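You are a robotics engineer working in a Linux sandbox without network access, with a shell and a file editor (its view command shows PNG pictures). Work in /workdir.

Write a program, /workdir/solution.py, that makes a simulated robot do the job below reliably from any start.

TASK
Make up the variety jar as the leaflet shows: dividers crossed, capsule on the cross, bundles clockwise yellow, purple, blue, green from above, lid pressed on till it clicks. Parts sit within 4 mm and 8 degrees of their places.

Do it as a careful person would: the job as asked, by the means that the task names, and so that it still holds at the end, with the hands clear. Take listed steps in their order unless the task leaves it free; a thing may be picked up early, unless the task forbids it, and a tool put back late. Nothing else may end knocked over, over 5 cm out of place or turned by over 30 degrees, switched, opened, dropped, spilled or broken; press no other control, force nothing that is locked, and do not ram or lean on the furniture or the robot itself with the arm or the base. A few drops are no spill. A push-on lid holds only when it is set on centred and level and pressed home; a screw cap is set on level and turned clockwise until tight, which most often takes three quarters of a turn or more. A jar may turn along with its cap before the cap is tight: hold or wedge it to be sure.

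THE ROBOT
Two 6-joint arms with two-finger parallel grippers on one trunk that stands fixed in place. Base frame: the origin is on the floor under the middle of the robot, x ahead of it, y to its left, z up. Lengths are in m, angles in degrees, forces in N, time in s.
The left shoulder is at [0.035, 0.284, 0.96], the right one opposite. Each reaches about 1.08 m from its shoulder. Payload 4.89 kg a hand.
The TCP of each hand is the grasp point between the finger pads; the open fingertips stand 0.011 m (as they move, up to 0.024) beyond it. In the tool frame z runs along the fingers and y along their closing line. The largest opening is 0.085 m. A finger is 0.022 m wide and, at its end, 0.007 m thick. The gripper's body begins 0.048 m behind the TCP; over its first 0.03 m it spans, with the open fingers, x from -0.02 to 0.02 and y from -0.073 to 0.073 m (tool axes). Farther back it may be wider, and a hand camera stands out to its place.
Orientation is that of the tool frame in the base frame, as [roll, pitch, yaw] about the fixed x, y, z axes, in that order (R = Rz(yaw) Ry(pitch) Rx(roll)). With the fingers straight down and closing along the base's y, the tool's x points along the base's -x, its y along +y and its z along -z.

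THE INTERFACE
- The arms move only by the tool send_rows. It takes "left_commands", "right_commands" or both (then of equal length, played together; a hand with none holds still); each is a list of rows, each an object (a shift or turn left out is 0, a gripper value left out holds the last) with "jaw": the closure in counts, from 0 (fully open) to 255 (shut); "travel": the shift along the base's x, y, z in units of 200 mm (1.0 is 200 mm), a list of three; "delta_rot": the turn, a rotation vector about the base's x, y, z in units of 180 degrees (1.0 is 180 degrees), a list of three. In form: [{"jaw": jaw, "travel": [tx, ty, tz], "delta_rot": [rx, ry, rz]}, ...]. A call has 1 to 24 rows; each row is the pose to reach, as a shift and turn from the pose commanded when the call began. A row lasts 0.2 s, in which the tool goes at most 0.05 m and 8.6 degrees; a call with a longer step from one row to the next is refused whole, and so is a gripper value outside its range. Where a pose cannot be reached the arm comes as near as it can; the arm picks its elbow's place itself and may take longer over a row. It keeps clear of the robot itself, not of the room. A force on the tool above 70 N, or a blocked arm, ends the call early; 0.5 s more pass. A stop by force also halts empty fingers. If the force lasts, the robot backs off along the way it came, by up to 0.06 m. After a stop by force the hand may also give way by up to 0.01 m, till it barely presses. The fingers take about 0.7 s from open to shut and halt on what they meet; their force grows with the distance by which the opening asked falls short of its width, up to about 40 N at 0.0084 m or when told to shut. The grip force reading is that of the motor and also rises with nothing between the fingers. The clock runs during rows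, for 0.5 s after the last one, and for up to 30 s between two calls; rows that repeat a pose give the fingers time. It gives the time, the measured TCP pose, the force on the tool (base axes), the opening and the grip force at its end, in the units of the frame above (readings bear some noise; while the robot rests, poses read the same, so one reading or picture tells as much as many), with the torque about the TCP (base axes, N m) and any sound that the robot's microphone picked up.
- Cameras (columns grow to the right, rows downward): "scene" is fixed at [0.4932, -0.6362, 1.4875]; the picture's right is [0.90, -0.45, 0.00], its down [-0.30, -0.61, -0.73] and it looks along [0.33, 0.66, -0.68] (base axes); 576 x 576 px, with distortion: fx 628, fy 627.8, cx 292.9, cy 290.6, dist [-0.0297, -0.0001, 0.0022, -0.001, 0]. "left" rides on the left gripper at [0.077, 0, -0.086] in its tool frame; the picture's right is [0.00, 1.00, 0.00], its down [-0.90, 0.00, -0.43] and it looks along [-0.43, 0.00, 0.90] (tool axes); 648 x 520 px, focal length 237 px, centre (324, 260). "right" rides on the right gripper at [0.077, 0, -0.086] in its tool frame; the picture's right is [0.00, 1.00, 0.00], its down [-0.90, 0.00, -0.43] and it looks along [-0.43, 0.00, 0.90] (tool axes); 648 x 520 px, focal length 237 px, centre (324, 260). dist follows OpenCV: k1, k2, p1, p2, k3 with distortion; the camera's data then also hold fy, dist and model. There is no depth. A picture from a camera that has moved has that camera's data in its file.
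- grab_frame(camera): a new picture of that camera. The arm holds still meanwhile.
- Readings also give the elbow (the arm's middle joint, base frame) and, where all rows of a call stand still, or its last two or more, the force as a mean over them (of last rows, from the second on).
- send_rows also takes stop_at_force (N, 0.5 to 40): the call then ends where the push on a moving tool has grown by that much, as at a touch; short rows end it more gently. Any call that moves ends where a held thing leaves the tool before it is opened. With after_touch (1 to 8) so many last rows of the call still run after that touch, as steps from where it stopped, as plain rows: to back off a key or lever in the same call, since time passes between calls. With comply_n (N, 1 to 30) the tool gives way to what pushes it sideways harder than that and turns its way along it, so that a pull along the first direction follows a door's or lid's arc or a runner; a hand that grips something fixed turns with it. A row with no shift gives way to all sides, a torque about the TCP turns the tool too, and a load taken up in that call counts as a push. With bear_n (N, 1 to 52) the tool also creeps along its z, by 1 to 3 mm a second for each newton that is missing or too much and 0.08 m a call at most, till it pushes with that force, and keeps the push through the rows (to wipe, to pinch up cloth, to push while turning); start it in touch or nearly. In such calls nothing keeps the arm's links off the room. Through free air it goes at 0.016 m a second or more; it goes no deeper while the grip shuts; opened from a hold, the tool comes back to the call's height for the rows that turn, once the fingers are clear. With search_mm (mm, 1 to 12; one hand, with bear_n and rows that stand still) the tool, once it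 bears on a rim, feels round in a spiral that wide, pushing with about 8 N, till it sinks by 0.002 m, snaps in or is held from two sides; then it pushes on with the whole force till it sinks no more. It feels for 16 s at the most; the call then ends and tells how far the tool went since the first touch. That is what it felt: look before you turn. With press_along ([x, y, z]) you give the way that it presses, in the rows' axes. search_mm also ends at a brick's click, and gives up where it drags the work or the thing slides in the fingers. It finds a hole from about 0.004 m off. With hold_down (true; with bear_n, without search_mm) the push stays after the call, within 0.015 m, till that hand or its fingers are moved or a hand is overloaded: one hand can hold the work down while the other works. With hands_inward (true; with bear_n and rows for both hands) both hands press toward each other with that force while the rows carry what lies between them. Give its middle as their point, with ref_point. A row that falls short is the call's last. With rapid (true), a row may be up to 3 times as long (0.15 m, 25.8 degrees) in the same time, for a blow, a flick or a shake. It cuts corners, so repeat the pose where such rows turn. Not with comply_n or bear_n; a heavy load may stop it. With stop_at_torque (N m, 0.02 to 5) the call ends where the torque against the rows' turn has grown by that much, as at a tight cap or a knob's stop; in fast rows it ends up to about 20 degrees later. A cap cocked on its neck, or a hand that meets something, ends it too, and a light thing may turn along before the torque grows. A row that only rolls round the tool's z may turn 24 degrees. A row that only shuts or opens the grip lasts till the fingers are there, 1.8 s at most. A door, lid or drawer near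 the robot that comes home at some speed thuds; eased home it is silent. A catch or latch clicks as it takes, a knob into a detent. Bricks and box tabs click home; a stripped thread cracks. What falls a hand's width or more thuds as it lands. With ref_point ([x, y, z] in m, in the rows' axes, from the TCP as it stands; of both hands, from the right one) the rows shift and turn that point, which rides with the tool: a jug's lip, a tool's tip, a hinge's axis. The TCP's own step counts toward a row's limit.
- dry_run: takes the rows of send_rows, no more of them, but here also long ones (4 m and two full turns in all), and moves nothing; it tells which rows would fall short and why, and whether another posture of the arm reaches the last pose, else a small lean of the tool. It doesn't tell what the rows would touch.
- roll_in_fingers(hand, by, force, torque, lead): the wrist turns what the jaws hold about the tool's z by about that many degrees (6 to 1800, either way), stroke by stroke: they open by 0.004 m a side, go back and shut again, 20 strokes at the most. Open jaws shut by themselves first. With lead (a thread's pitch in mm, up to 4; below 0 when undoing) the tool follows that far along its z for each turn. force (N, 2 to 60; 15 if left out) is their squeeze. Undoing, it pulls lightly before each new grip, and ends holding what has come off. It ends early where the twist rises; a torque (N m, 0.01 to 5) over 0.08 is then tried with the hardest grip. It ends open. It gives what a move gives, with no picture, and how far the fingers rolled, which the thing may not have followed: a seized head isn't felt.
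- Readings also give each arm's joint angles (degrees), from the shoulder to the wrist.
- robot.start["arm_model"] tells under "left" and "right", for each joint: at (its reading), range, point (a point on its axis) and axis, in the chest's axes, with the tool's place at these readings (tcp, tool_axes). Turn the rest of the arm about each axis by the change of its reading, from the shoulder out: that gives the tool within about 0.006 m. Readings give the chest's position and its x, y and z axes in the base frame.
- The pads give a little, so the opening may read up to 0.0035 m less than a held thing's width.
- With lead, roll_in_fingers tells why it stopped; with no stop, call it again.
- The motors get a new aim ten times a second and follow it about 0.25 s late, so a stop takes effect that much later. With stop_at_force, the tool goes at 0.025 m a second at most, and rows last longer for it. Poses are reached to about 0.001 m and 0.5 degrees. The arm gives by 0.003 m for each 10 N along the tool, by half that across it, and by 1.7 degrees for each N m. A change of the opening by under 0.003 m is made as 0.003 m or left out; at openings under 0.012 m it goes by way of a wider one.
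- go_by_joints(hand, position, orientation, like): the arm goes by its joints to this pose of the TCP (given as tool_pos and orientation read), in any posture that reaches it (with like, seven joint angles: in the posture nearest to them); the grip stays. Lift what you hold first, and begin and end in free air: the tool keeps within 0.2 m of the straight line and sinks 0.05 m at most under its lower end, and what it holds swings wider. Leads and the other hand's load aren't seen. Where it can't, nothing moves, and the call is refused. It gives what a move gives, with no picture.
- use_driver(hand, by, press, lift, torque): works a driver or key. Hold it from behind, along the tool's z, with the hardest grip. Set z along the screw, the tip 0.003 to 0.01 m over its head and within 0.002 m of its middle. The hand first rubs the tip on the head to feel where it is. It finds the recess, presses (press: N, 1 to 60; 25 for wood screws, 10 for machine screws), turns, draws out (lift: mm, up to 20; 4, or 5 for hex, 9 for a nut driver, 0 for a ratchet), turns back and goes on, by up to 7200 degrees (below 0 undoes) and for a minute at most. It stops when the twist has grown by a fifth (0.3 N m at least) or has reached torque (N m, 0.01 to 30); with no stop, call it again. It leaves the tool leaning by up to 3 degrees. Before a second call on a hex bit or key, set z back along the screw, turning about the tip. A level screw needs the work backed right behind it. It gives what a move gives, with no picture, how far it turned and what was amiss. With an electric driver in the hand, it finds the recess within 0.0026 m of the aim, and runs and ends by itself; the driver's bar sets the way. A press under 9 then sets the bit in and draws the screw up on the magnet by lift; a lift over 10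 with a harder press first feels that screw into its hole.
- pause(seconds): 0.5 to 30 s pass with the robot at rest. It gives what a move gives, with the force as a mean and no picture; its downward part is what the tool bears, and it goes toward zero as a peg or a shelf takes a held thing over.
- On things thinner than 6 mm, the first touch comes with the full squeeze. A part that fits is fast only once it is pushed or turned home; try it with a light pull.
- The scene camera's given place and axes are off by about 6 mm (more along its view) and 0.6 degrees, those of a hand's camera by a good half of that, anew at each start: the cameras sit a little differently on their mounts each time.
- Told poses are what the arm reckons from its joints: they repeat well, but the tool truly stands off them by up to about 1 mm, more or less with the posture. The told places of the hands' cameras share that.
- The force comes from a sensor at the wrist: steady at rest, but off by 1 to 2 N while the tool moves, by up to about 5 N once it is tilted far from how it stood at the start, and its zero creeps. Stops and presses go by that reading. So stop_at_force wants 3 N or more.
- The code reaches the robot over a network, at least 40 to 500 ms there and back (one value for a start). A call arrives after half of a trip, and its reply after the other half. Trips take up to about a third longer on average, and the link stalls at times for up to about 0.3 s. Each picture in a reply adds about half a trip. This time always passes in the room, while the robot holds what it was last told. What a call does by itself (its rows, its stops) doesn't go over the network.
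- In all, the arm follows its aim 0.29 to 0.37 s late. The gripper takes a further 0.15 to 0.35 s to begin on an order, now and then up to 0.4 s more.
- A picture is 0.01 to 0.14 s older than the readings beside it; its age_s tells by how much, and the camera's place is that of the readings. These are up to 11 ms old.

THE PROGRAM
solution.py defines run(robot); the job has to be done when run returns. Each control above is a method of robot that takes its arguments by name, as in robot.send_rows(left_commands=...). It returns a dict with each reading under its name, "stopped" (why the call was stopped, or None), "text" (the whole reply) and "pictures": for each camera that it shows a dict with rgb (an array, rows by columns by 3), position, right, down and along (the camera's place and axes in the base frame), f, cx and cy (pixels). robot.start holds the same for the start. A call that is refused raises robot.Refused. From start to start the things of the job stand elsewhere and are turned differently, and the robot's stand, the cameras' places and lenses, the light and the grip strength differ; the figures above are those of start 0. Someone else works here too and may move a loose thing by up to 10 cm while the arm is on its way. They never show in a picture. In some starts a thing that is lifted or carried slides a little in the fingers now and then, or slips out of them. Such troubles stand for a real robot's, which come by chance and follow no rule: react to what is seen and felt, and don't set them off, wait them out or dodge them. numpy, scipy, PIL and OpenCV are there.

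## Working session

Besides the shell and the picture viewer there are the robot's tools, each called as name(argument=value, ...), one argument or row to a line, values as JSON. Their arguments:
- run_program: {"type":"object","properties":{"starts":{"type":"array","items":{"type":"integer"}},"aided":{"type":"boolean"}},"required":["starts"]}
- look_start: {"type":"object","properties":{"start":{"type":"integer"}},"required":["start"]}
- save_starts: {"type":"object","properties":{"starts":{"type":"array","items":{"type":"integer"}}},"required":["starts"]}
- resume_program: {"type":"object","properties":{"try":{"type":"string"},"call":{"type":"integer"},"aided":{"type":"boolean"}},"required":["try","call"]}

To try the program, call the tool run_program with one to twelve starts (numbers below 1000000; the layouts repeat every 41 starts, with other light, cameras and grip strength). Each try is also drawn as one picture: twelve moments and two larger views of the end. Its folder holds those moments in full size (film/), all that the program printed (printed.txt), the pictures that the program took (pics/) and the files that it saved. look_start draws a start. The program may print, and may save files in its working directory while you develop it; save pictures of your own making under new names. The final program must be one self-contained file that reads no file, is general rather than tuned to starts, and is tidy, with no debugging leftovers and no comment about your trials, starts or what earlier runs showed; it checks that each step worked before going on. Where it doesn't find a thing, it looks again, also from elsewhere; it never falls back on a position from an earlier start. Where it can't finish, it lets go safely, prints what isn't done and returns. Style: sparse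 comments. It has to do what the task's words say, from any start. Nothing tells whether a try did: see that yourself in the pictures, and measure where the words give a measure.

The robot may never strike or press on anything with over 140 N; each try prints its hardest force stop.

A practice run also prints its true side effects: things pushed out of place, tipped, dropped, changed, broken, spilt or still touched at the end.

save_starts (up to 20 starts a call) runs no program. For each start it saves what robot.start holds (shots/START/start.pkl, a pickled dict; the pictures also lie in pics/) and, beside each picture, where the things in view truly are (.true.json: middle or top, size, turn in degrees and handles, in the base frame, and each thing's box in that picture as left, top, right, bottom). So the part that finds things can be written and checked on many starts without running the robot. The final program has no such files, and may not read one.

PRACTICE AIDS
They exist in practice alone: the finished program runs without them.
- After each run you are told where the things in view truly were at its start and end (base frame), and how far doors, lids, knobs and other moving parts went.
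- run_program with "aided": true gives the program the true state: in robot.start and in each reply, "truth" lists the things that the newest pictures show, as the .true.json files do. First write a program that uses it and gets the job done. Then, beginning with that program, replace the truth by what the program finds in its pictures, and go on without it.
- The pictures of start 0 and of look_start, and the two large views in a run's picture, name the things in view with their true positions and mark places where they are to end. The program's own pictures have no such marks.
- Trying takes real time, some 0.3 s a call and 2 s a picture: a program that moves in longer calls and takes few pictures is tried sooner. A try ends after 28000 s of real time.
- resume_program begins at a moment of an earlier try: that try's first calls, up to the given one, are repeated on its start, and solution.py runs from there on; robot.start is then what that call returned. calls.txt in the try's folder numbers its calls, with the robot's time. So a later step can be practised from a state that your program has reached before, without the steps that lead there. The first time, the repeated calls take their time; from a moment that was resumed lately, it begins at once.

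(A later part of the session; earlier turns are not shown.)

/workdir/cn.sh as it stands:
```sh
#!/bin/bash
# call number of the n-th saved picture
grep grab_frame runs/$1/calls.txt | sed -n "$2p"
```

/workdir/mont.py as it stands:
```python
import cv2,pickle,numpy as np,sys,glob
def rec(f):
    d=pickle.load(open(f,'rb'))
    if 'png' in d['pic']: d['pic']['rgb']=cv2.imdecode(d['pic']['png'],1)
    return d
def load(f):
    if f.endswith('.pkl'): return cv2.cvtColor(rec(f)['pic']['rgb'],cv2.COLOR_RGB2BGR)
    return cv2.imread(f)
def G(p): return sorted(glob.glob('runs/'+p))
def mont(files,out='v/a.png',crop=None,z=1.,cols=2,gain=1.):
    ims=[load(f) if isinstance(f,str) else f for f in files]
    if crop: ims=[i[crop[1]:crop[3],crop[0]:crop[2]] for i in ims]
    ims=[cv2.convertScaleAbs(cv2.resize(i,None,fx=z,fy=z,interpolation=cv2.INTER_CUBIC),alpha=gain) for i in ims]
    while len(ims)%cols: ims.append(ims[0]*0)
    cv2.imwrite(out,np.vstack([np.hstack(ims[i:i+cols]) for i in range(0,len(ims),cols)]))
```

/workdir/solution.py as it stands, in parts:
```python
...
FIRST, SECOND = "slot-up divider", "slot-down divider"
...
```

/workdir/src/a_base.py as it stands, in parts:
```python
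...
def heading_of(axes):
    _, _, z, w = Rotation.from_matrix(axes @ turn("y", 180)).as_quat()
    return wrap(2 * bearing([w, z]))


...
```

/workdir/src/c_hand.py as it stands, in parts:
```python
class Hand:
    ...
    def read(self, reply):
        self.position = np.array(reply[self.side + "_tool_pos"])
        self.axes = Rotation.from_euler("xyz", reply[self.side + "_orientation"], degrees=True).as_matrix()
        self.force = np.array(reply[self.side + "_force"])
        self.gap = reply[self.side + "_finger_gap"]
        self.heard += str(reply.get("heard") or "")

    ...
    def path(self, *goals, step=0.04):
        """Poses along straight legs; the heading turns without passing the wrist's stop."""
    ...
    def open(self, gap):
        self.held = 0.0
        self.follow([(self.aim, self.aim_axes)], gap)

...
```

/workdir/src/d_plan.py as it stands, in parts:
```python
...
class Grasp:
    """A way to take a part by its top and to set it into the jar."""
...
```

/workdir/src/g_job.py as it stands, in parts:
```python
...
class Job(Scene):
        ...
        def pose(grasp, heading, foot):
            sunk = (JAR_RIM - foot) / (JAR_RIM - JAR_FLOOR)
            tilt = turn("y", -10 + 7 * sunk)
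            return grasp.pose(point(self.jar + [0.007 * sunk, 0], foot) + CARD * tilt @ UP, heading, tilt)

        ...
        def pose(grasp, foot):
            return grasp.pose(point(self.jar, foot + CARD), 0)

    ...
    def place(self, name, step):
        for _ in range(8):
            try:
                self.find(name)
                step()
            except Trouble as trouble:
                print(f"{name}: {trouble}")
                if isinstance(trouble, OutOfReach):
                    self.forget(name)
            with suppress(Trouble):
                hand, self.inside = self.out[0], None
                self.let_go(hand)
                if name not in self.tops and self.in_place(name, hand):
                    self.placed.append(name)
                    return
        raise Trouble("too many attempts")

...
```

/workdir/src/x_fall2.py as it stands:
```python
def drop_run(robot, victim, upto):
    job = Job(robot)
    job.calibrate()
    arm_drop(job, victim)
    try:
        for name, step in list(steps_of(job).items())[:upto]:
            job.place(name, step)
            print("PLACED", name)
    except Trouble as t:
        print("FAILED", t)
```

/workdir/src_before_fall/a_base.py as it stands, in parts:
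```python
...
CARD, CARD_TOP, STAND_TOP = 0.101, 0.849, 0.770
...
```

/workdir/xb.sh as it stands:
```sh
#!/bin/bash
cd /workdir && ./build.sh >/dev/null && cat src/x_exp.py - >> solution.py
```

```bash
cd /workdir && for d in 027_start7 033_start56 037_start45 057_start58 057_start60 024_start9 027_start9 033_start19; do echo "== $d"; grep -n -A3 "left the tool\|slipped" runs/$d/printed.txt | cut -c1-220 | head -7; done; echo; grep -l "left the tool" runs/0[0-6]*/printed.txt runs/07[0-2]*/printed.txt | wc -l; grep -h -o "left the tool.*" runs/0[0-6]*/printed.txt runs/07[0-2]*/printed.txt | cut -c55-120
```

```text
== 027_start7
1:mesh 3; peck 0 ahead 0.0 slide 1 sunk 10.3;    ! left stopped in row 6 (left hand): the held thing left the tool; the commanded pose is now the measured one [0.914 0.298 0.96 ] 0.0 t 374.4
2-   heard thud 374.4
3:lid: it slipped out of the fingers
4-lid [0. 0.] 10 0.2 [ 0.2 -0.2 -0.9]; lid at [-0.168  0.352  1.711] 0.49; 
== 033_start56
1:mesh 12; peck -4 [0. 0.] slide 2 sunk 10.3;    ! left stopped in row 7 (left hand): the held thing left the tool; the commanded pose is now the measured one [0.817 0.565 0.961] 0.0 t 619.8
2-   heard thud 619.8
3:lid: it slipped out of the fingers
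4-1.5; lid [0. 0.] 12 -0.4; 
== 037_start45
1:mesh 4; peck 0 [0. 0.] slide 0 sunk 9.6;    ! left stopped in row 12 (left hand): the held thing left the tool; the commanded pose is now the measured one [0.819 0.278 0.96 ] 0.0 t 400.9
2-   heard thud 400.9
3:lid: it slipped out of the fingers
4--4.7; lid [0. 0.] 12 -6.1; 
== 057_start58
1:mesh 4;    ! left stopped in row 8 (left hand): the held thing left the tool; the commanded pose is now the measured one [0.783 0.225 0.96 ] 0.0 t 220.8
2-   heard thud 220.8
3:capsule: it slipped out of the fingers
4-peck 0 [0. 0.] slide 0 sunk 9.3; 1.3; lid [0. 0.] 12 0.2; 
== 057_start60
1:   ! left stopped in row 3 (left hand): the held thing left the tool; the commanded pose is now the measured one [0.83  0.373 0.903] 0.0 t 96.2
2:slot-up divider: it slipped out of the fingers
3-mesh 1; slot-down divider: it was not found
4-slot-down divider: it was not found
5-slot-down divider: it was not found
== 024_start9
3:   ! left stopped in row 3 (left hand): the held thing left the tool; the commanded pose is now the measured one [0.956 0.164 0.892] 0.0 t 262.1
4:slot-down divider: it slipped out of the fingers
5-mesh [0.776 0.775 0.776 0.775 0.775 0.775 0.776 0.776 0.776 0.776 0.776 0.776
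6- 0.776 0.776 0.776 0.776]; slot-down divider: the slots do not mesh
7-mesh 1; slot-down divider: it does not show in its place
== 027_start9
1:   ! left stopped in row 3 (left hand): the held thing left the tool; the commanded pose is now the measured one [0.956 0.164 0.892] 0.0 t 161.1
2:slot-down divider: it slipped out of the fingers
3-mesh 5; peck 2 ahead -0.1 slide 0 sunk 9.5; lid [0. 0.] 10 -0.7 [-0.7 -0.1 -0.1]; lid at [-0.172 -0.226  1.441] 0.34; 
== 033_start19
1:   ! left stopped in row 3 (left hand): the held thing left the tool; the commanded pose is now the measured one [0.878 0.355 0.894] 0.0 t 139.1
2:slot-down divider: it slipped out of the fingers
3-mesh 3; left -20 5 29 0.0075 0.018; peck 0 [0. 0.] slide 1 sunk 10.2; -5.4; lid [0. 0.] 12 -6.9; 

19
one [0.8616 0.2817 0.8985] 0.0 t 100.2
one [0.904  0.3866 0.9598] 0.0 t 338.5
one [0.6996 0.0593 1.0117] 0.0 t 75.8
one [0.8389 0.2292 0.8979] 0.0 t 73.0
one [0.7749 0.079  1.0111] 0.0 t 116.9
one [0.716 0.23  0.903] 0.0 t 84.0
one [0.722 0.231 0.903] 0.0 t 108.6
one [0.716 0.23  0.884] 0.0 t 86.4
one
one [0.956 0.164 0.892] 0.0 t 262.1
one [0.914 0.298 0.96 ] 0.0 t 374.4
one [0.956 0.164 0.892] 0.0 t 161.1
one [ 0.88  -0.037  0.815] 0.0 t 228.1
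one). Not done: capsule, purple, blue, green, yellow, lid
one osition: [-0.0001, -0.0, 0.9599] chest axes: [[1.0, 0.0, 0.0],
one
one [0.878 0.355 0.894] 0.0 t 139.1
one [0.817 0.565 0.961] 0.0 t 619.8
one [0.819 0.278 0.96 ] 0.0 t 400.9
one [0.783 0.225 0.96 ] 0.0 t 220.8
one [0.83  0.373 0.903] 0.0 t 96.2
one [0.765 0.227 0.895] 0.0 t 139.1
one [0.803 0.263 0.903] 0.0 t 110.5
one [0.801 0.263 0.903] 0.0 t 143.9
```

```bash
cd /workdir && ./xb.sh < <(cat src/x_drop.py src/x_fall2.py; cat <<'EOF'
def run(robot):
    drop_run(robot, SECOND, 2)
EOF
) && sed -i 's/for _ in range(8):$/for _ in range(4):/' solution.py
```

```text
(no output)
```

run_program(
  starts=[61,62,63,64,65,66,67,68],
  aided=true,
)

```text
start 61: the program ran to its end; ended at 263 s after 126 calls; force stops 0; side effects: none; picture: runs/080_start61/film.png
truly, at the start (base frame, m): slotted divider middle [0.692, 0.345, 0.798], turned -69.0 degrees; slotted divider middle [0.747, 0.367, 0.798], turned -69.0 degrees; drying capsule middle [0.783, -0.043, 0.752], turned -61.0 degrees; small bundle middle [0.88, -0.238, 0.799], turned -67.0 degrees; small bundle middle [0.753, -0.223, 0.799], turned -55.0 degrees; small bundle middle [0.809, -0.293, 0.799], turned -43.0 degrees; small bundle middle [0.824, -0.167, 0.799], turned -31.0 degrees; knobbed copper lid middle [0.881, 0.478, 0.757], turned -116.0 degrees; variety jar middle [0.775, 0.08, 0.817], turned -90.0 degrees; divider stand middle [0.719, 0.356, 0.755], turned -69.0 degrees; bundle tray middle [0.817, -0.23, 0.748], turned -52.0 degrees
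truly, at the end (base frame, m): slotted divider middle [0.775, 0.08, 0.8], turned 90.0 degrees; slotted divider middle [0.775, 0.08, 0.8], turned 0.0 degrees; drying capsule middle [0.783, -0.043, 0.752], turned -61.0 degrees; small bundle middle [0.88, -0.238, 0.799], turned -67.0 degrees; small bundle middle [0.753, -0.223, 0.799], turned -55.0 degrees; small bundle middle [0.809, -0.293, 0.799], turned -43.0 degrees; small bundle middle [0.824, -0.167, 0.799], turned -31.0 degrees; knobbed copper lid middle [0.881, 0.478, 0.757], turned -116.0 degrees; variety jar middle [0.776, 0.081, 0.817], turned -90.0 degrees; leaflet middle [0.998, 0.14, 0.873], turned -87.0 degrees; divider stand middle [0.713, 0.353, 0.755], turned -68.0 degrees; bundle tray middle [0.817, -0.23, 0.748], turned -52.0 degrees
PLACED slot-up divider
DROP 0.15; slot-down divider: it slipped out of the fingers
692 307 773 b-151 t3; scoop left 90 0 0 0.024; mesh 4; PLACED slot-down divider

start 62: the program ran to its end; ended at 476 s after 198 calls; force stops 0; side effects: none; picture: runs/080_start62/film.png
truly, at the start (base frame, m): slotted divider middle [0.733, 0.323, 0.798], turned -118.0 degrees; slotted divider middle [0.786, 0.295, 0.798], turned -118.0 degrees; drying capsule middle [0.951, 0.11, 0.752], turned 59.0 degrees; small bundle middle [0.88, -0.321, 0.799], turned -96.0 degrees; small bundle middle [0.778, -0.246, 0.799], turned -84.0 degrees; small bundle middle [0.791, -0.335, 0.799], turned -72.0 degrees; small bundle middle [0.867, -0.232, 0.799], turned -60.0 degrees; knobbed copper lid middle [0.899, 0.578, 0.757], turned 137.0 degrees; variety jar middle [0.825, 0.08, 0.817], turned -90.0 degrees; divider stand middle [0.759, 0.309, 0.755],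 turned -118.0 degrees
truly, at the end (base frame, m): slotted divider middle [0.824, 0.08, 0.799], turned -91.0 degrees; slotted divider middle [0.831, 0.094, 0.887], turned -19.0 degrees; drying capsule middle [0.951, 0.11, 0.752], turned 59.0 degrees; small bundle middle [0.88, -0.321, 0.799], turned -96.0 degrees; small bundle middle [0.778, -0.246, 0.799], turned -84.0 degrees; small bundle middle [0.791, -0.335, 0.799], turned -72.0 degrees; small bundle middle [0.867, -0.232, 0.799], turned -60.0 degrees; knobbed copper lid middle [0.899, 0.578, 0.757], turned 137.0 degrees; variety jar middle [0.826, 0.08, 0.817], turned -90.0 degrees; bundle tray middle [0.829, -0.283, 0.748], turned -81.0 degrees; leaflet middle [1.155, 0.034, 0.873], turned -84.0 degrees; divider stand middle [0.718, 0.328, 0.755], turned -135.0 degrees
PLACED slot-up divider
DROP 0.13; slot-down divider: it slipped out of the fingers
833 223 743 b-34 t1;    ! left stopped in row 2 (left hand): the held thing left the tool; the commanded pose is now the measured one [0.644 0.143 0.765] 0.0848 t 221.1
804 220 743 b-24 t4; 773 210 743 b-9 t6; 680 141 743 b-4 t3;    ! left stopped in row 2 (left hand): the held thing left the tool; the commanded pose is now the measured one [0.646 0.141 0.767] 0.0848 t 302.7
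660 132 741 b-60 t2;    ! left stopped in row 2 (left hand): the held thing left the tool; the commanded pose is now the measured one [0.645 0.131 0.768] 0.0848 t 326.8
646 127 740 b-132 t0; scoop right -90 20 0.024 0.015; slot-down divider: the arm fell short
slot-down divider: the arm fell short
slot-down divider: the arm fell short
FAILED too many attempts

start 63: the program ran to its end; ended at 219 s after 115 calls; force stops 0; side effects: none; picture: runs/080_start63/film.png
truly, at the start (base frame, m): slotted divider middle [0.785, 0.274, 0.798], turned -105.0 degrees; slotted divider middle [0.843, 0.259, 0.798], turned -105.0 degrees; drying capsule middle [0.972, 0.146, 0.752], turned 91.0 degrees; small bundle middle [0.906, -0.418, 0.799], turned -89.0 degrees; small bundle middle [0.795, -0.356, 0.799], turned -77.0 degrees; small bundle middle [0.82, -0.443, 0.799], turned -65.0 degrees; small bundle middle [0.881, -0.331, 0.799], turned -53.0 degrees; knobbed copper lid middle [0.87, 0.465, 0.757], turned 159.0 degrees; bundle tray middle [0.85, -0.387, 0.748], turned -74.0 degrees; variety jar middle [0.825, -0.02, 0.817], turned -90.0 degrees
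truly, at the end (base frame, m): slotted divider middle [0.821, -0.02, 0.799], turned -90.0 degrees; slotted divider middle [0.826, 0.094, 0.757], turned 172.0 degrees; drying capsule middle [0.972, 0.146, 0.752], turned 91.0 degrees; small bundle middle [0.906, -0.418, 0.799], turned -89.0 degrees; small bundle middle [0.795, -0.356, 0.799], turned -77.0 degrees; small bundle middle [0.82, -0.443, 0.799], turned -65.0 degrees; small bundle middle [0.881, -0.331, 0.799], turned -53.0 degrees; knobbed copper lid middle [0.87, 0.465, 0.757], turned 159.0 degrees; variety jar middle [0.825, -0.02, 0.817], turned -90.0 degrees; divider stand middle [0.804, 0.269, 0.755], turned -104.0 degrees; leaflet middle [1.121, 0.103, 0.873], turned -89.0 degrees
PLACED slot-up divider
DROP 0.66; slot-down divider: it slipped out of the fingers
slot-down divider: the arm fell short
slot-down divider: the arm fell short
slot-down divider: the arm fell short
FAILED too many attempts

start 64: the program ran to its end; ended at 318 s after 142 calls; force stops 0; side effects: gj lid on the floor; picture: runs/080_start64/film.png
truly, at the start (base frame, m): slotted divider middle [0.784, 0.393, 0.798], turned -99.0 degrees; slotted divider middle [0.843, 0.384, 0.798], turned -99.0 degrees; drying capsule middle [0.788, -0.005, 0.752], turned -43.0 degrees; small bundle middle [0.907, -0.326, 0.799], turned -115.0 degrees; small bundle middle [0.834, -0.222, 0.799], turned -103.0 degrees; small bundle middle [0.818, -0.31, 0.799], turned -91.0 degrees; small bundle middle [0.923, -0.237, 0.799], turned -79.0 degrees; knobbed copper lid middle [0.663, 0.377, 0.757], turned 14.0 degrees; divider stand middle [0.813, 0.388, 0.755], turned -99.0 degrees; bundle tray middle [0.87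, -0.274, 0.748], turned -100.0 degrees; variety jar middle [0.775, 0.08, 0.817], turned -90.0 degrees
truly, at the end (base frame, m): slotted divider middle [0.772, 0.081, 0.8], turned -90.0 degrees; slotted divider middle [0.772, 0.081, 0.8], turned 0.0 degrees; drying capsule middle [0.788, -0.005, 0.752], turned -43.0 degrees; small bundle middle [0.907, -0.326, 0.799], turned -115.0 degrees; small bundle middle [0.834, -0.222, 0.799], turned -103.0 degrees; small bundle middle [0.818, -0.31, 0.799], turned -91.0 degrees; small bundle middle [0.923, -0.237, 0.799], turned -79.0 degrees; knobbed copper lid middle [0.527, 0.275, 0.017], turned -89.0 degrees; variety jar middle [0.773, 0.081, 0.817], turned -90.0 degrees; leaflet middle [1.053, 0.077, 0.873], turned -86.0 degrees; bundle tray middle [0.87, -0.274, 0.748], turned -100.0 degrees
PLACED slot-up divider
DROP 0.00; slot-down divider: it slipped out of the fingers
780 393 773 b170 t2;    heard thud 237.4
598 492 778 b-179 t9; scoop left 90 0 0 0.024; mesh 5; PLACED slot-down divider

start 65: the program ran to its end; ended at 222 s after 114 calls; force stops 0; side effects: none; picture: runs/080_start65/film.png
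truly, at the start (base frame, m): slotted divider middle [0.712, 0.238, 0.798], turned -103.0 degrees; slotted divider middle [0.771, 0.225, 0.798], turned -103.0 degrees; drying capsule middle [0.722, -0.149, 0.752], turned -57.0 degrees; small bundle middle [0.923, -0.402, 0.799], turned -73.0 degrees; small bundle middle [0.798, -0.375, 0.799], turned -61.0 degrees; small bundle middle [0.847, -0.451, 0.799], turned -49.0 degrees; small bundle middle [0.874, -0.326, 0.799], turned -37.0 degrees; knobbed copper lid middle [0.929, 0.481, 0.757], turned 44.0 degrees; divider stand middle [0.742, 0.231, 0.755], turned -103.0 degrees; variety jar middle [0.775, -0.02, 0.817], turned -90.0 degrees; bundle tray middle [0.861, -0.389, 0.748], turned -58.0 degrees
truly, at the end (base frame, m): slotted divider middle [0.771, -0.02, 0.799], turned -90.0 degrees; slotted divider middle [0.763, -0.007, 0.912], turned -154.0 degrees; drying capsule middle [0.722, -0.149, 0.752], turned -57.0 degrees; small bundle middle [0.923, -0.402, 0.799], turned -73.0 degrees; small bundle middle [0.798, -0.375, 0.799], turned -61.0 degrees; small bundle middle [0.847, -0.451, 0.799], turned -49.0 degrees; small bundle middle [0.874, -0.326, 0.799], turned -37.0 degrees; knobbed copper lid middle [0.929, 0.481, 0.757], turned 44.0 degrees; variety jar middle [0.775, -0.02, 0.817], turned -90.0 degrees; leaflet middle [1.094, -0.019, 0.873], turned -85.0 degrees; divider stand middle [0.735, 0.233, 0.755], turned -103.0 degrees; bundle tray middle [0.861, -0.389, 0.748], turned -58.0 degrees
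PLACED slot-up divider
DROP 0.91; slot-down divider: it slipped out of the fingers
slot-down divider: the arm fell short
slot-down divider: the arm fell short
slot-down divider: the arm fell short
FAILED too many attempts

start 66: the program ran to its end; ended at 230 s after 123 calls; force stops 0; side effects: none; picture: runs/080_start66/film.png
truly, at the start (base frame, m): slotted divider middle [0.789, 0.222, 0.798], turned -85.0 degrees; slotted divider middle [0.848, 0.227, 0.798], turned -85.0 degrees; drying capsule middle [0.847, 0.485, 0.752], turned 54.0 degrees; small bundle middle [0.767, -0.198, 0.799], turned -110.0 degrees; small bundle middle [0.685, -0.101, 0.799], turned -98.0 degrees; small bundle middle [0.678, -0.191, 0.799], turned -86.0 degrees; small bundle middle [0.775, -0.109, 0.799], turned -74.0 degrees; knobbed copper lid middle [0.951, 0.451, 0.757], turned 18.0 degrees; divider stand middle [0.818, 0.224, 0.755], turned -85.0 degrees; bundle tray middle [0.726, -0.15, 0.748], turned -95.0 degrees; variety jar middle [0.775, 0.08, 0.817], turned -90.0 degrees
truly, at the end (base frame, m): slotted divider middle [0.775, 0.08, 0.8], turned 90.0 degrees; slotted divider middle [0.776, 0.08, 0.8], turned 0.0 degrees; drying capsule middle [0.847, 0.485, 0.752], turned 54.0 degrees; small bundle middle [0.767, -0.198, 0.799], turned -110.0 degrees; small bundle middle [0.685, -0.101, 0.799], turned -98.0 degrees; small bundle middle [0.678, -0.191, 0.799], turned -86.0 degrees; small bundle middle [0.775, -0.109, 0.799], turned -74.0 degrees; knobbed copper lid middle [0.951, 0.451, 0.757], turned 18.0 degrees; variety jar middle [0.775, 0.08, 0.817], turned -90.0 degrees; leaflet middle [1.033, 0.096, 0.873], turned -81.0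 degrees; divider stand middle [0.821, 0.225, 0.755], turned -84.0 degrees; bundle tray middle [0.726, -0.15, 0.748], turned -95.0 degrees
PLACED slot-up divider
   ! left stopped in row 3 (left hand): the held thing left the tool; the commanded pose is now the measured one [0.838 0.227 0.894] 0.0 t 144.3
slot-down divider: it slipped out of the fingers
DROP 0.04; slot-down divider: it slipped out of the fingers
mesh 4; PLACED slot-down divider

start 67: the program ran to its end; ended at 241 s after 122 calls; force stops 0; side effects: none; picture: runs/080_start67/film.png
truly, at the start (base frame, m): slotted divider middle [0.715, 0.319, 0.798], turned -88.0 degrees; slotted divider middle [0.775, 0.321, 0.798], turned -88.0 degrees; drying capsule middle [0.724, 0.214, 0.752], turned 64.0 degrees; small bundle middle [0.804, -0.285, 0.799], turned -87.0 degrees; small bundle middle [0.69, -0.228, 0.799], turned -75.0 degrees; small bundle middle [0.718, -0.313, 0.799], turned -63.0 degrees; small bundle middle [0.775, -0.199, 0.799], turned -51.0 degrees; knobbed copper lid middle [0.855, 0.484, 0.757], turned -60.0 degrees; divider stand middle [0.745, 0.32, 0.755], turned -88.0 degrees; variety jar middle [0.775, 0.03, 0.817], turned -90.0 degrees
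truly, at the end (base frame, m): slotted divider middle [0.773, 0.03, 0.8], turned 90.0 degrees; slotted divider middle [0.773, 0.03, 0.8], turned 0.0 degrees; drying capsule middle [0.724, 0.214, 0.752], turned 64.0 degrees; small bundle middle [0.804, -0.285, 0.799], turned -87.0 degrees; small bundle middle [0.69, -0.228, 0.799], turned -75.0 degrees; small bundle middle [0.718, -0.313, 0.799], turned -63.0 degrees; small bundle middle [0.775, -0.199, 0.799], turned -51.0 degrees; knobbed copper lid middle [0.855, 0.484, 0.757], turned -60.0 degrees; variety jar middle [0.774, 0.03, 0.817], turned -90.0 degrees; leaflet middle [1.053, 0.091, 0.873], turned -105.0 degrees; divider stand middle [0.742, 0.32, 0.755], turned -88.0 degrees; bundle tray middle [0.747, -0.256, 0.748], turned -72.0 degrees
PLACED slot-up divider
DROP 0.22; slot-down divider: it slipped out of the fingers
717 260 773 b-164 t3; scoop left 90 0 0 0.015; mesh 3; PLACED slot-down divider

start 68: the program ran to its end; ended at 552 s after 249 calls; force stops 0; side effects: gj card1 on the floor; picture: runs/080_start68/film.png
truly, at the start (base frame, m): slotted divider middle [0.805, 0.262, 0.798], turned -110.0 degrees; slotted divider middle [0.861, 0.241, 0.798], turned -110.0 degrees; drying capsule middle [0.612, 0.074, 0.752], turned 176.0 degrees; small bundle middle [0.842, -0.3, 0.799], turned -101.0 degrees; small bundle middle [0.746, -0.217, 0.799], turned -89.0 degrees; small bundle middle [0.752, -0.306, 0.799], turned -77.0 degrees; small bundle middle [0.836, -0.211, 0.799], turned -65.0 degrees; knobbed copper lid middle [0.756, 0.41, 0.757], turned 0.0 degrees; bundle tray middle [0.794, -0.258, 0.748], turned -86.0 degrees; divider stand middle [0.833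, 0.252, 0.755], turned -110.0 degrees; variety jar middle [0.775, 0.03, 0.817], turned -90.0 degrees
truly, at the end (base frame, m): slotted divider middle [0.771, 0.03, 0.799], turned -90.0 degrees; slotted divider middle [0.511, 0.23, 0.001], turned -133.0 degrees; drying capsule middle [0.612, 0.074, 0.752], turned 176.0 degrees; small bundle middle [0.842, -0.3, 0.799], turned -101.0 degrees; small bundle middle [0.746, -0.217, 0.799], turned -89.0 degrees; small bundle middle [0.752, -0.306, 0.799], turned -77.0 degrees; small bundle middle [0.836, -0.211, 0.799], turned -65.0 degrees; knobbed copper lid middle [0.755, 0.413, 0.757], turned 1.0 degrees; variety jar middle [0.775, 0.03, 0.817], turned -90.0 degrees; leaflet middle [1.084, -0.005, 0.873], turned -72.0 degrees; divider stand middle [0.77, 0.306, 0.755], turned -159.0 degrees; bundle tray middle [0.794, -0.258, 0.748], turned -86.0 degrees
PLACED slot-up divider
DROP 0.70; slot-down divider: it slipped out of the fingers
881 131 742 b-68 t1; 846 149 743 b-56 t2; 800 167 740 b-38 t1; 746 171 741 b-29 t1; 627 148 740 b-80 t1;    heard thud, thud 336.6
slot-down divider: it was not found
slot-down divider: it was not found
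slot-down divider: it was not found
FAILED too many attempts
```

```bash
cd /workdir && for s in 63 65 62; do ls runs/080_start$s/*.pkl | tail -5 | xargs -n1 basename | tr '\n' ' '; echo; tail -8 runs/080_start$s/calls.txt | cut -c1-260; done; python3 - <<'EOF'
import sys; sys.path.insert(0,'/workdir')
from dev import *
fs=[sorted(glob.glob(f'runs/080_start{s}/film/*'))[-1] for s in (62,63,65)]
print(fs); print(sorted(glob.glob(f'runs/080_start63/film/*')))
mont([cv2.resize(cv2.imread(f),(500,500)) for f in fs],cols=3)
EOF
```

```text
040_left_stand.pkl 041_left_inside.pkl 042_left_stand.pkl 043_left_stand.pkl 044_left_inside.pkl 
108 210.4 s send_rows
109 210.4 s grab_frame
110 211.8 s send_rows
111 211.9 s grab_frame
112 214.4 s send_rows
113 215.6 s send_rows
114 218.8 s send_rows
115 218.9 s grab_frame
040_right_stand.pkl 041_right_inside.pkl 042_right_stand.pkl 043_right_stand.pkl 044_right_inside.pkl 
107 214.2 s send_rows
108 214.4 s grab_frame
109 215.7 s send_rows
110 215.9 s grab_frame
111 218.4 s send_rows
112 219.8 s send_rows
113 221.7 s send_rows
114 221.9 s grab_frame
059_right_stand.pkl 060_right_inside.pkl 061_right_stand.pkl 062_right_stand.pkl 063_right_inside.pkl 
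191 466.8 s send_rows
192 466.9 s grab_frame
193 468.3 s send_rows
194 468.4 s grab_frame
195 471.0 s send_rows
196 472.4 s send_rows
197 475.9 s send_rows
198 476.0 s grab_frame
['runs/080_start62/film/11_476s.png', 'runs/080_start63/film/11_219s.png', 'runs/080_start65/film/11_222s.png']
['runs/080_start63/film/00_0s.png', 'runs/080_start63/film/01_11s.png', 'runs/080_start63/film/02_40s.png', 'runs/080_start63/film/03_54s.png', 'runs/080_start63/film/04_67s.png', 'runs/080_start63/film/05_88s.png', 'runs/080_start63/film/06_103s.png', 'runs/080_start63/film/07_122s.png', 'runs/080_start63/film/08_144s.png', 'runs/080_start63/film/09_163s.png', 'runs/080_start63/film/10_201s.png', 'runs/080_start63/film/11_219s.png']
```

View /workdir/v/a.png

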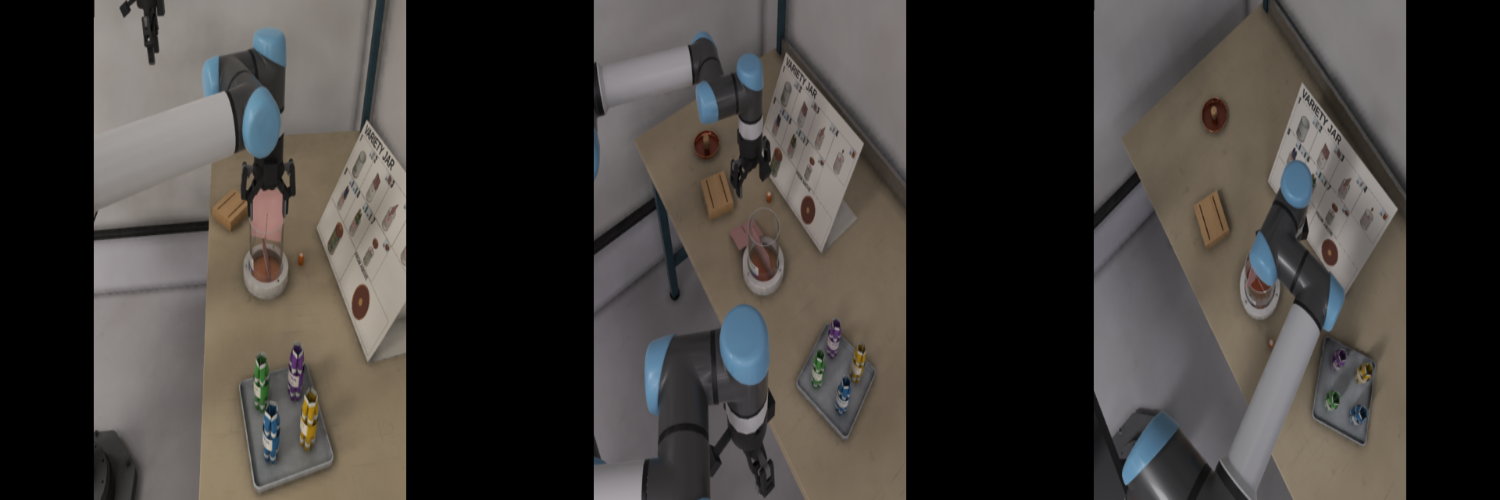

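```bash
cd /workdir && python3 - <<'EOF'
import sys; sys.path.insert(0,'/workdir')
from dev import *
for s in (62,63,65):
    for f in G(f'080_start{s}/*.pkl')[-9:]:
        r=rec(f); print(s,f.split('/')[-1],r['p'],'%.0f'%heading_of(r['R']), '%.0f'%np.degrees(np.arccos(-r['R'][2,2])))
EOF
```

```text
62 055_left_survey.pkl [0.81 0.23 1.11] 0 6
62 056_right_survey.pkl [ 0.8  -0.53  1.11] 0 6
62 057_right_survey.pkl [ 0.81 -0.23  1.11] -0 6
62 058_right_stand.pkl [ 0.95 -0.13  0.97] -0 14
62 059_right_stand.pkl [ 0.94 -0.12  0.97] -0 14
62 060_right_inside.pkl [0.82 0.   0.95] -90 0
62 061_right_stand.pkl [ 0.94 -0.13  0.97] 0 14
62 062_right_stand.pkl [ 0.94 -0.12  0.97] 0 14
62 063_right_inside.pkl [ 0.82 -0.    0.95] -90 0
63 036_left_stand.pkl [0.93 0.07 0.97] 0 13
63 037_left_stand.pkl [0.92 0.05 0.96] 0 13
63 038_left_inside.pkl [0.83 0.06 0.95] 90 0
63 039_left_stand.pkl [0.92 0.07 0.96] -0 14
63 040_left_stand.pkl [0.92 0.06 0.97] -0 14
63 041_left_inside.pkl [0.83 0.06 0.95] 90 0
63 042_left_stand.pkl [0.92 0.07 0.97] 0 14
63 043_left_stand.pkl [0.91 0.06 0.97] 0 14
63 044_left_inside.pkl [0.82 0.06 0.95] 90 0
65 036_right_stand.pkl [ 0.96 -0.16  0.97] 0 14
65 037_right_stand.pkl [ 0.96 -0.15  0.97] 0 14
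65 038_right_inside.pkl [ 0.84 -0.06  0.95] -30 0
65 039_right_stand.pkl [ 0.96 -0.17  0.97] 0 14
65 040_right_stand.pkl [ 0.95 -0.15  0.96] -0 14
65 041_right_inside.pkl [ 0.84 -0.06  0.95] -30 0
65 042_right_stand.pkl [ 0.95 -0.17  0.96] 0 14
65 043_right_stand.pkl [ 0.95 -0.15  0.96] 0 14
65 044_right_inside.pkl [ 0.84 -0.06  0.95] -30 0
```

```bash
cd /workdir && python3 - <<'EOF'
import sys; sys.path.insert(0,'/workdir')
from dev import *
fs=G('080_start62/*.pkl')[-16:-9]
for f in fs:
    r=rec(f); print(f.split('/')[-1],r['p'],'%.0f'%heading_of(r['R']), r['gap'],[(t['centre'],t['tilt'],t['yaw']) for t in r['truth'] if 'slotted' in t['name']])
EOF
./cn.sh 080_start62 $(ls runs/080_start62/*scoop*.pkl | xargs basename | cut -c2-3); sed -n '160,176p' runs/080_start62/calls.txt
```

```text
048_right_over.pkl [0.84 0.08 1.02] 0 0.002 [([0.821, 0.08, 0.799], 13, -90.0), ([0.828, 0.08, 0.953], 179, 0.0)]
049_right_inside.pkl [0.82 0.   0.95] -90 0.0852 [([0.823, 0.08, 0.799], 13, -90.0), ([0.829, 0.076, 0.897], 173, -7.0)]
050_right_inside.pkl [0.82 0.   0.95] -90 0.0852 [([0.824, 0.08, 0.799], 16, -91.0), ([0.831, 0.094, 0.887], 141, -19.0)]
051_left_stand.pkl [0.79 0.26 0.95] -0 0.0848 [([0.824, 0.08, 0.799], 16, -91.0), ([0.831, 0.094, 0.887], 141, -19.0)]
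052_left_stand.pkl [0.74 0.26 0.94] -0 0.0848 [([0.824, 0.08, 0.799], 16, -91.0), ([0.831, 0.094, 0.887], 141, -19.0)]
053_left_stand.pkl [0.9  0.26 0.94] -0 0.0848 [([0.824, 0.08, 0.799], 16, -91.0), ([0.831, 0.094, 0.887], 141, -19.0)]
054_left_survey.pkl [0.8  0.53 1.11] 0 0.0848 [([0.824, 0.08, 0.799], 16, -91.0), ([0.831, 0.094, 0.887], 141, -19.0)]
148 353.8 s grab_frame
160 391.6 s send_rows
161 393.7 s send_rows
162 394.6 s send_rows
163 397.4 s send_rows
164 402.4 s send_rows
165 405.8 s send_rows
166 405.9 s grab_frame
167 412.0 s send_rows
168 416.2 s send_rows
169 416.4 s grab_frame
170 418.8 s send_rows
171 418.9 s grab_frame
172 421.0 s send_rows
173 421.2 s grab_frame
174 424.6 s send_rows
175 424.7 s grab_frame
176 428.2 s send_rows
```

```bash
cd /workdir && python3 - <<'EOF'
import sys,re; sys.path.insert(0,'/workdir')
from dev import *
for d in sorted(glob.glob('runs/07[79]_*')+glob.glob('runs/080_*')+['runs/078_start134','runs/078_start140']):
    m=re.search(r'(\S+ \S+ \S+ \S+ \S+); scoop (\w+) (\S+) (\S+) (\S+) ([\d.]+)',open(d+'/printed.txt').read())
    if not m: continue
    r=rec(sorted(glob.glob(d+'/*over*'))[-1])
    c=[t for t in r['truth'] if 'slotted' in t['name'] and t['centre'][2]>0.9]
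    if not c: continue
    c=c[0]; lean,off,dep=float(m[4]),float(m[5]),float(m[6])
    g=Grasp(None,0,lean,off,dep,0.002); p,R=g.pose(np.array([0,0,CARD/2]),0)
    want=R.T@(0-p); got=r['R'].T@(np.array(c['centre'])-r['p'])
    print(d[5:],m[1],m[4],m[5],m[6],(got-want)*1000,c['tilt'])
EOF
```

```text
077_start132 [0.698 0.136 0.741] -179 1.00 0 0 0.015 [ 0.06 -0.56  6.72] 12
078_start134 0.133 0.74 ] -178 1.00 0 0 0.015 [-1.74 -0.64  7.23] 11
079_start133 807 185 781 b70 t48 0 0 0.015 [-1.16 -0.37 -1.94] 11
079_start135 611 157 741 b-164 t0 0 -0.008 0.015 [-0.15  0.18  6.59] 12
079_start136 750 -67 891 b-178 t0 0 0 0.015 [-1.4  -0.01 -0.64] 11
079_start137 799 -18 890 b-179 t0 0 0 0.015 [-1.94 -0.56  3.74] 12
079_start138 603 383 742 b-175 t1 0 0 0.015 [-0.11  0.13  8.46] 11
079_start139 800 81 890 b-178 t1 0 0 0.015 [0.33 0.67 1.17] 11
080_start61 692 307 773 b-151 t3 0 0 0.024 [-0.11  0.8   7.99] 180
080_start62 646 127 740 b-132 t0 20 0.024 0.015 [ 0.97  0.26 10.41] 179
080_start64 598 492 778 b-179 t9 0 0 0.024 [ 2.04  1.22 18.11] 179
080_start67 717 260 773 b-164 t3 0 0 0.015 [-0.62 -0.   11.59] 179
```

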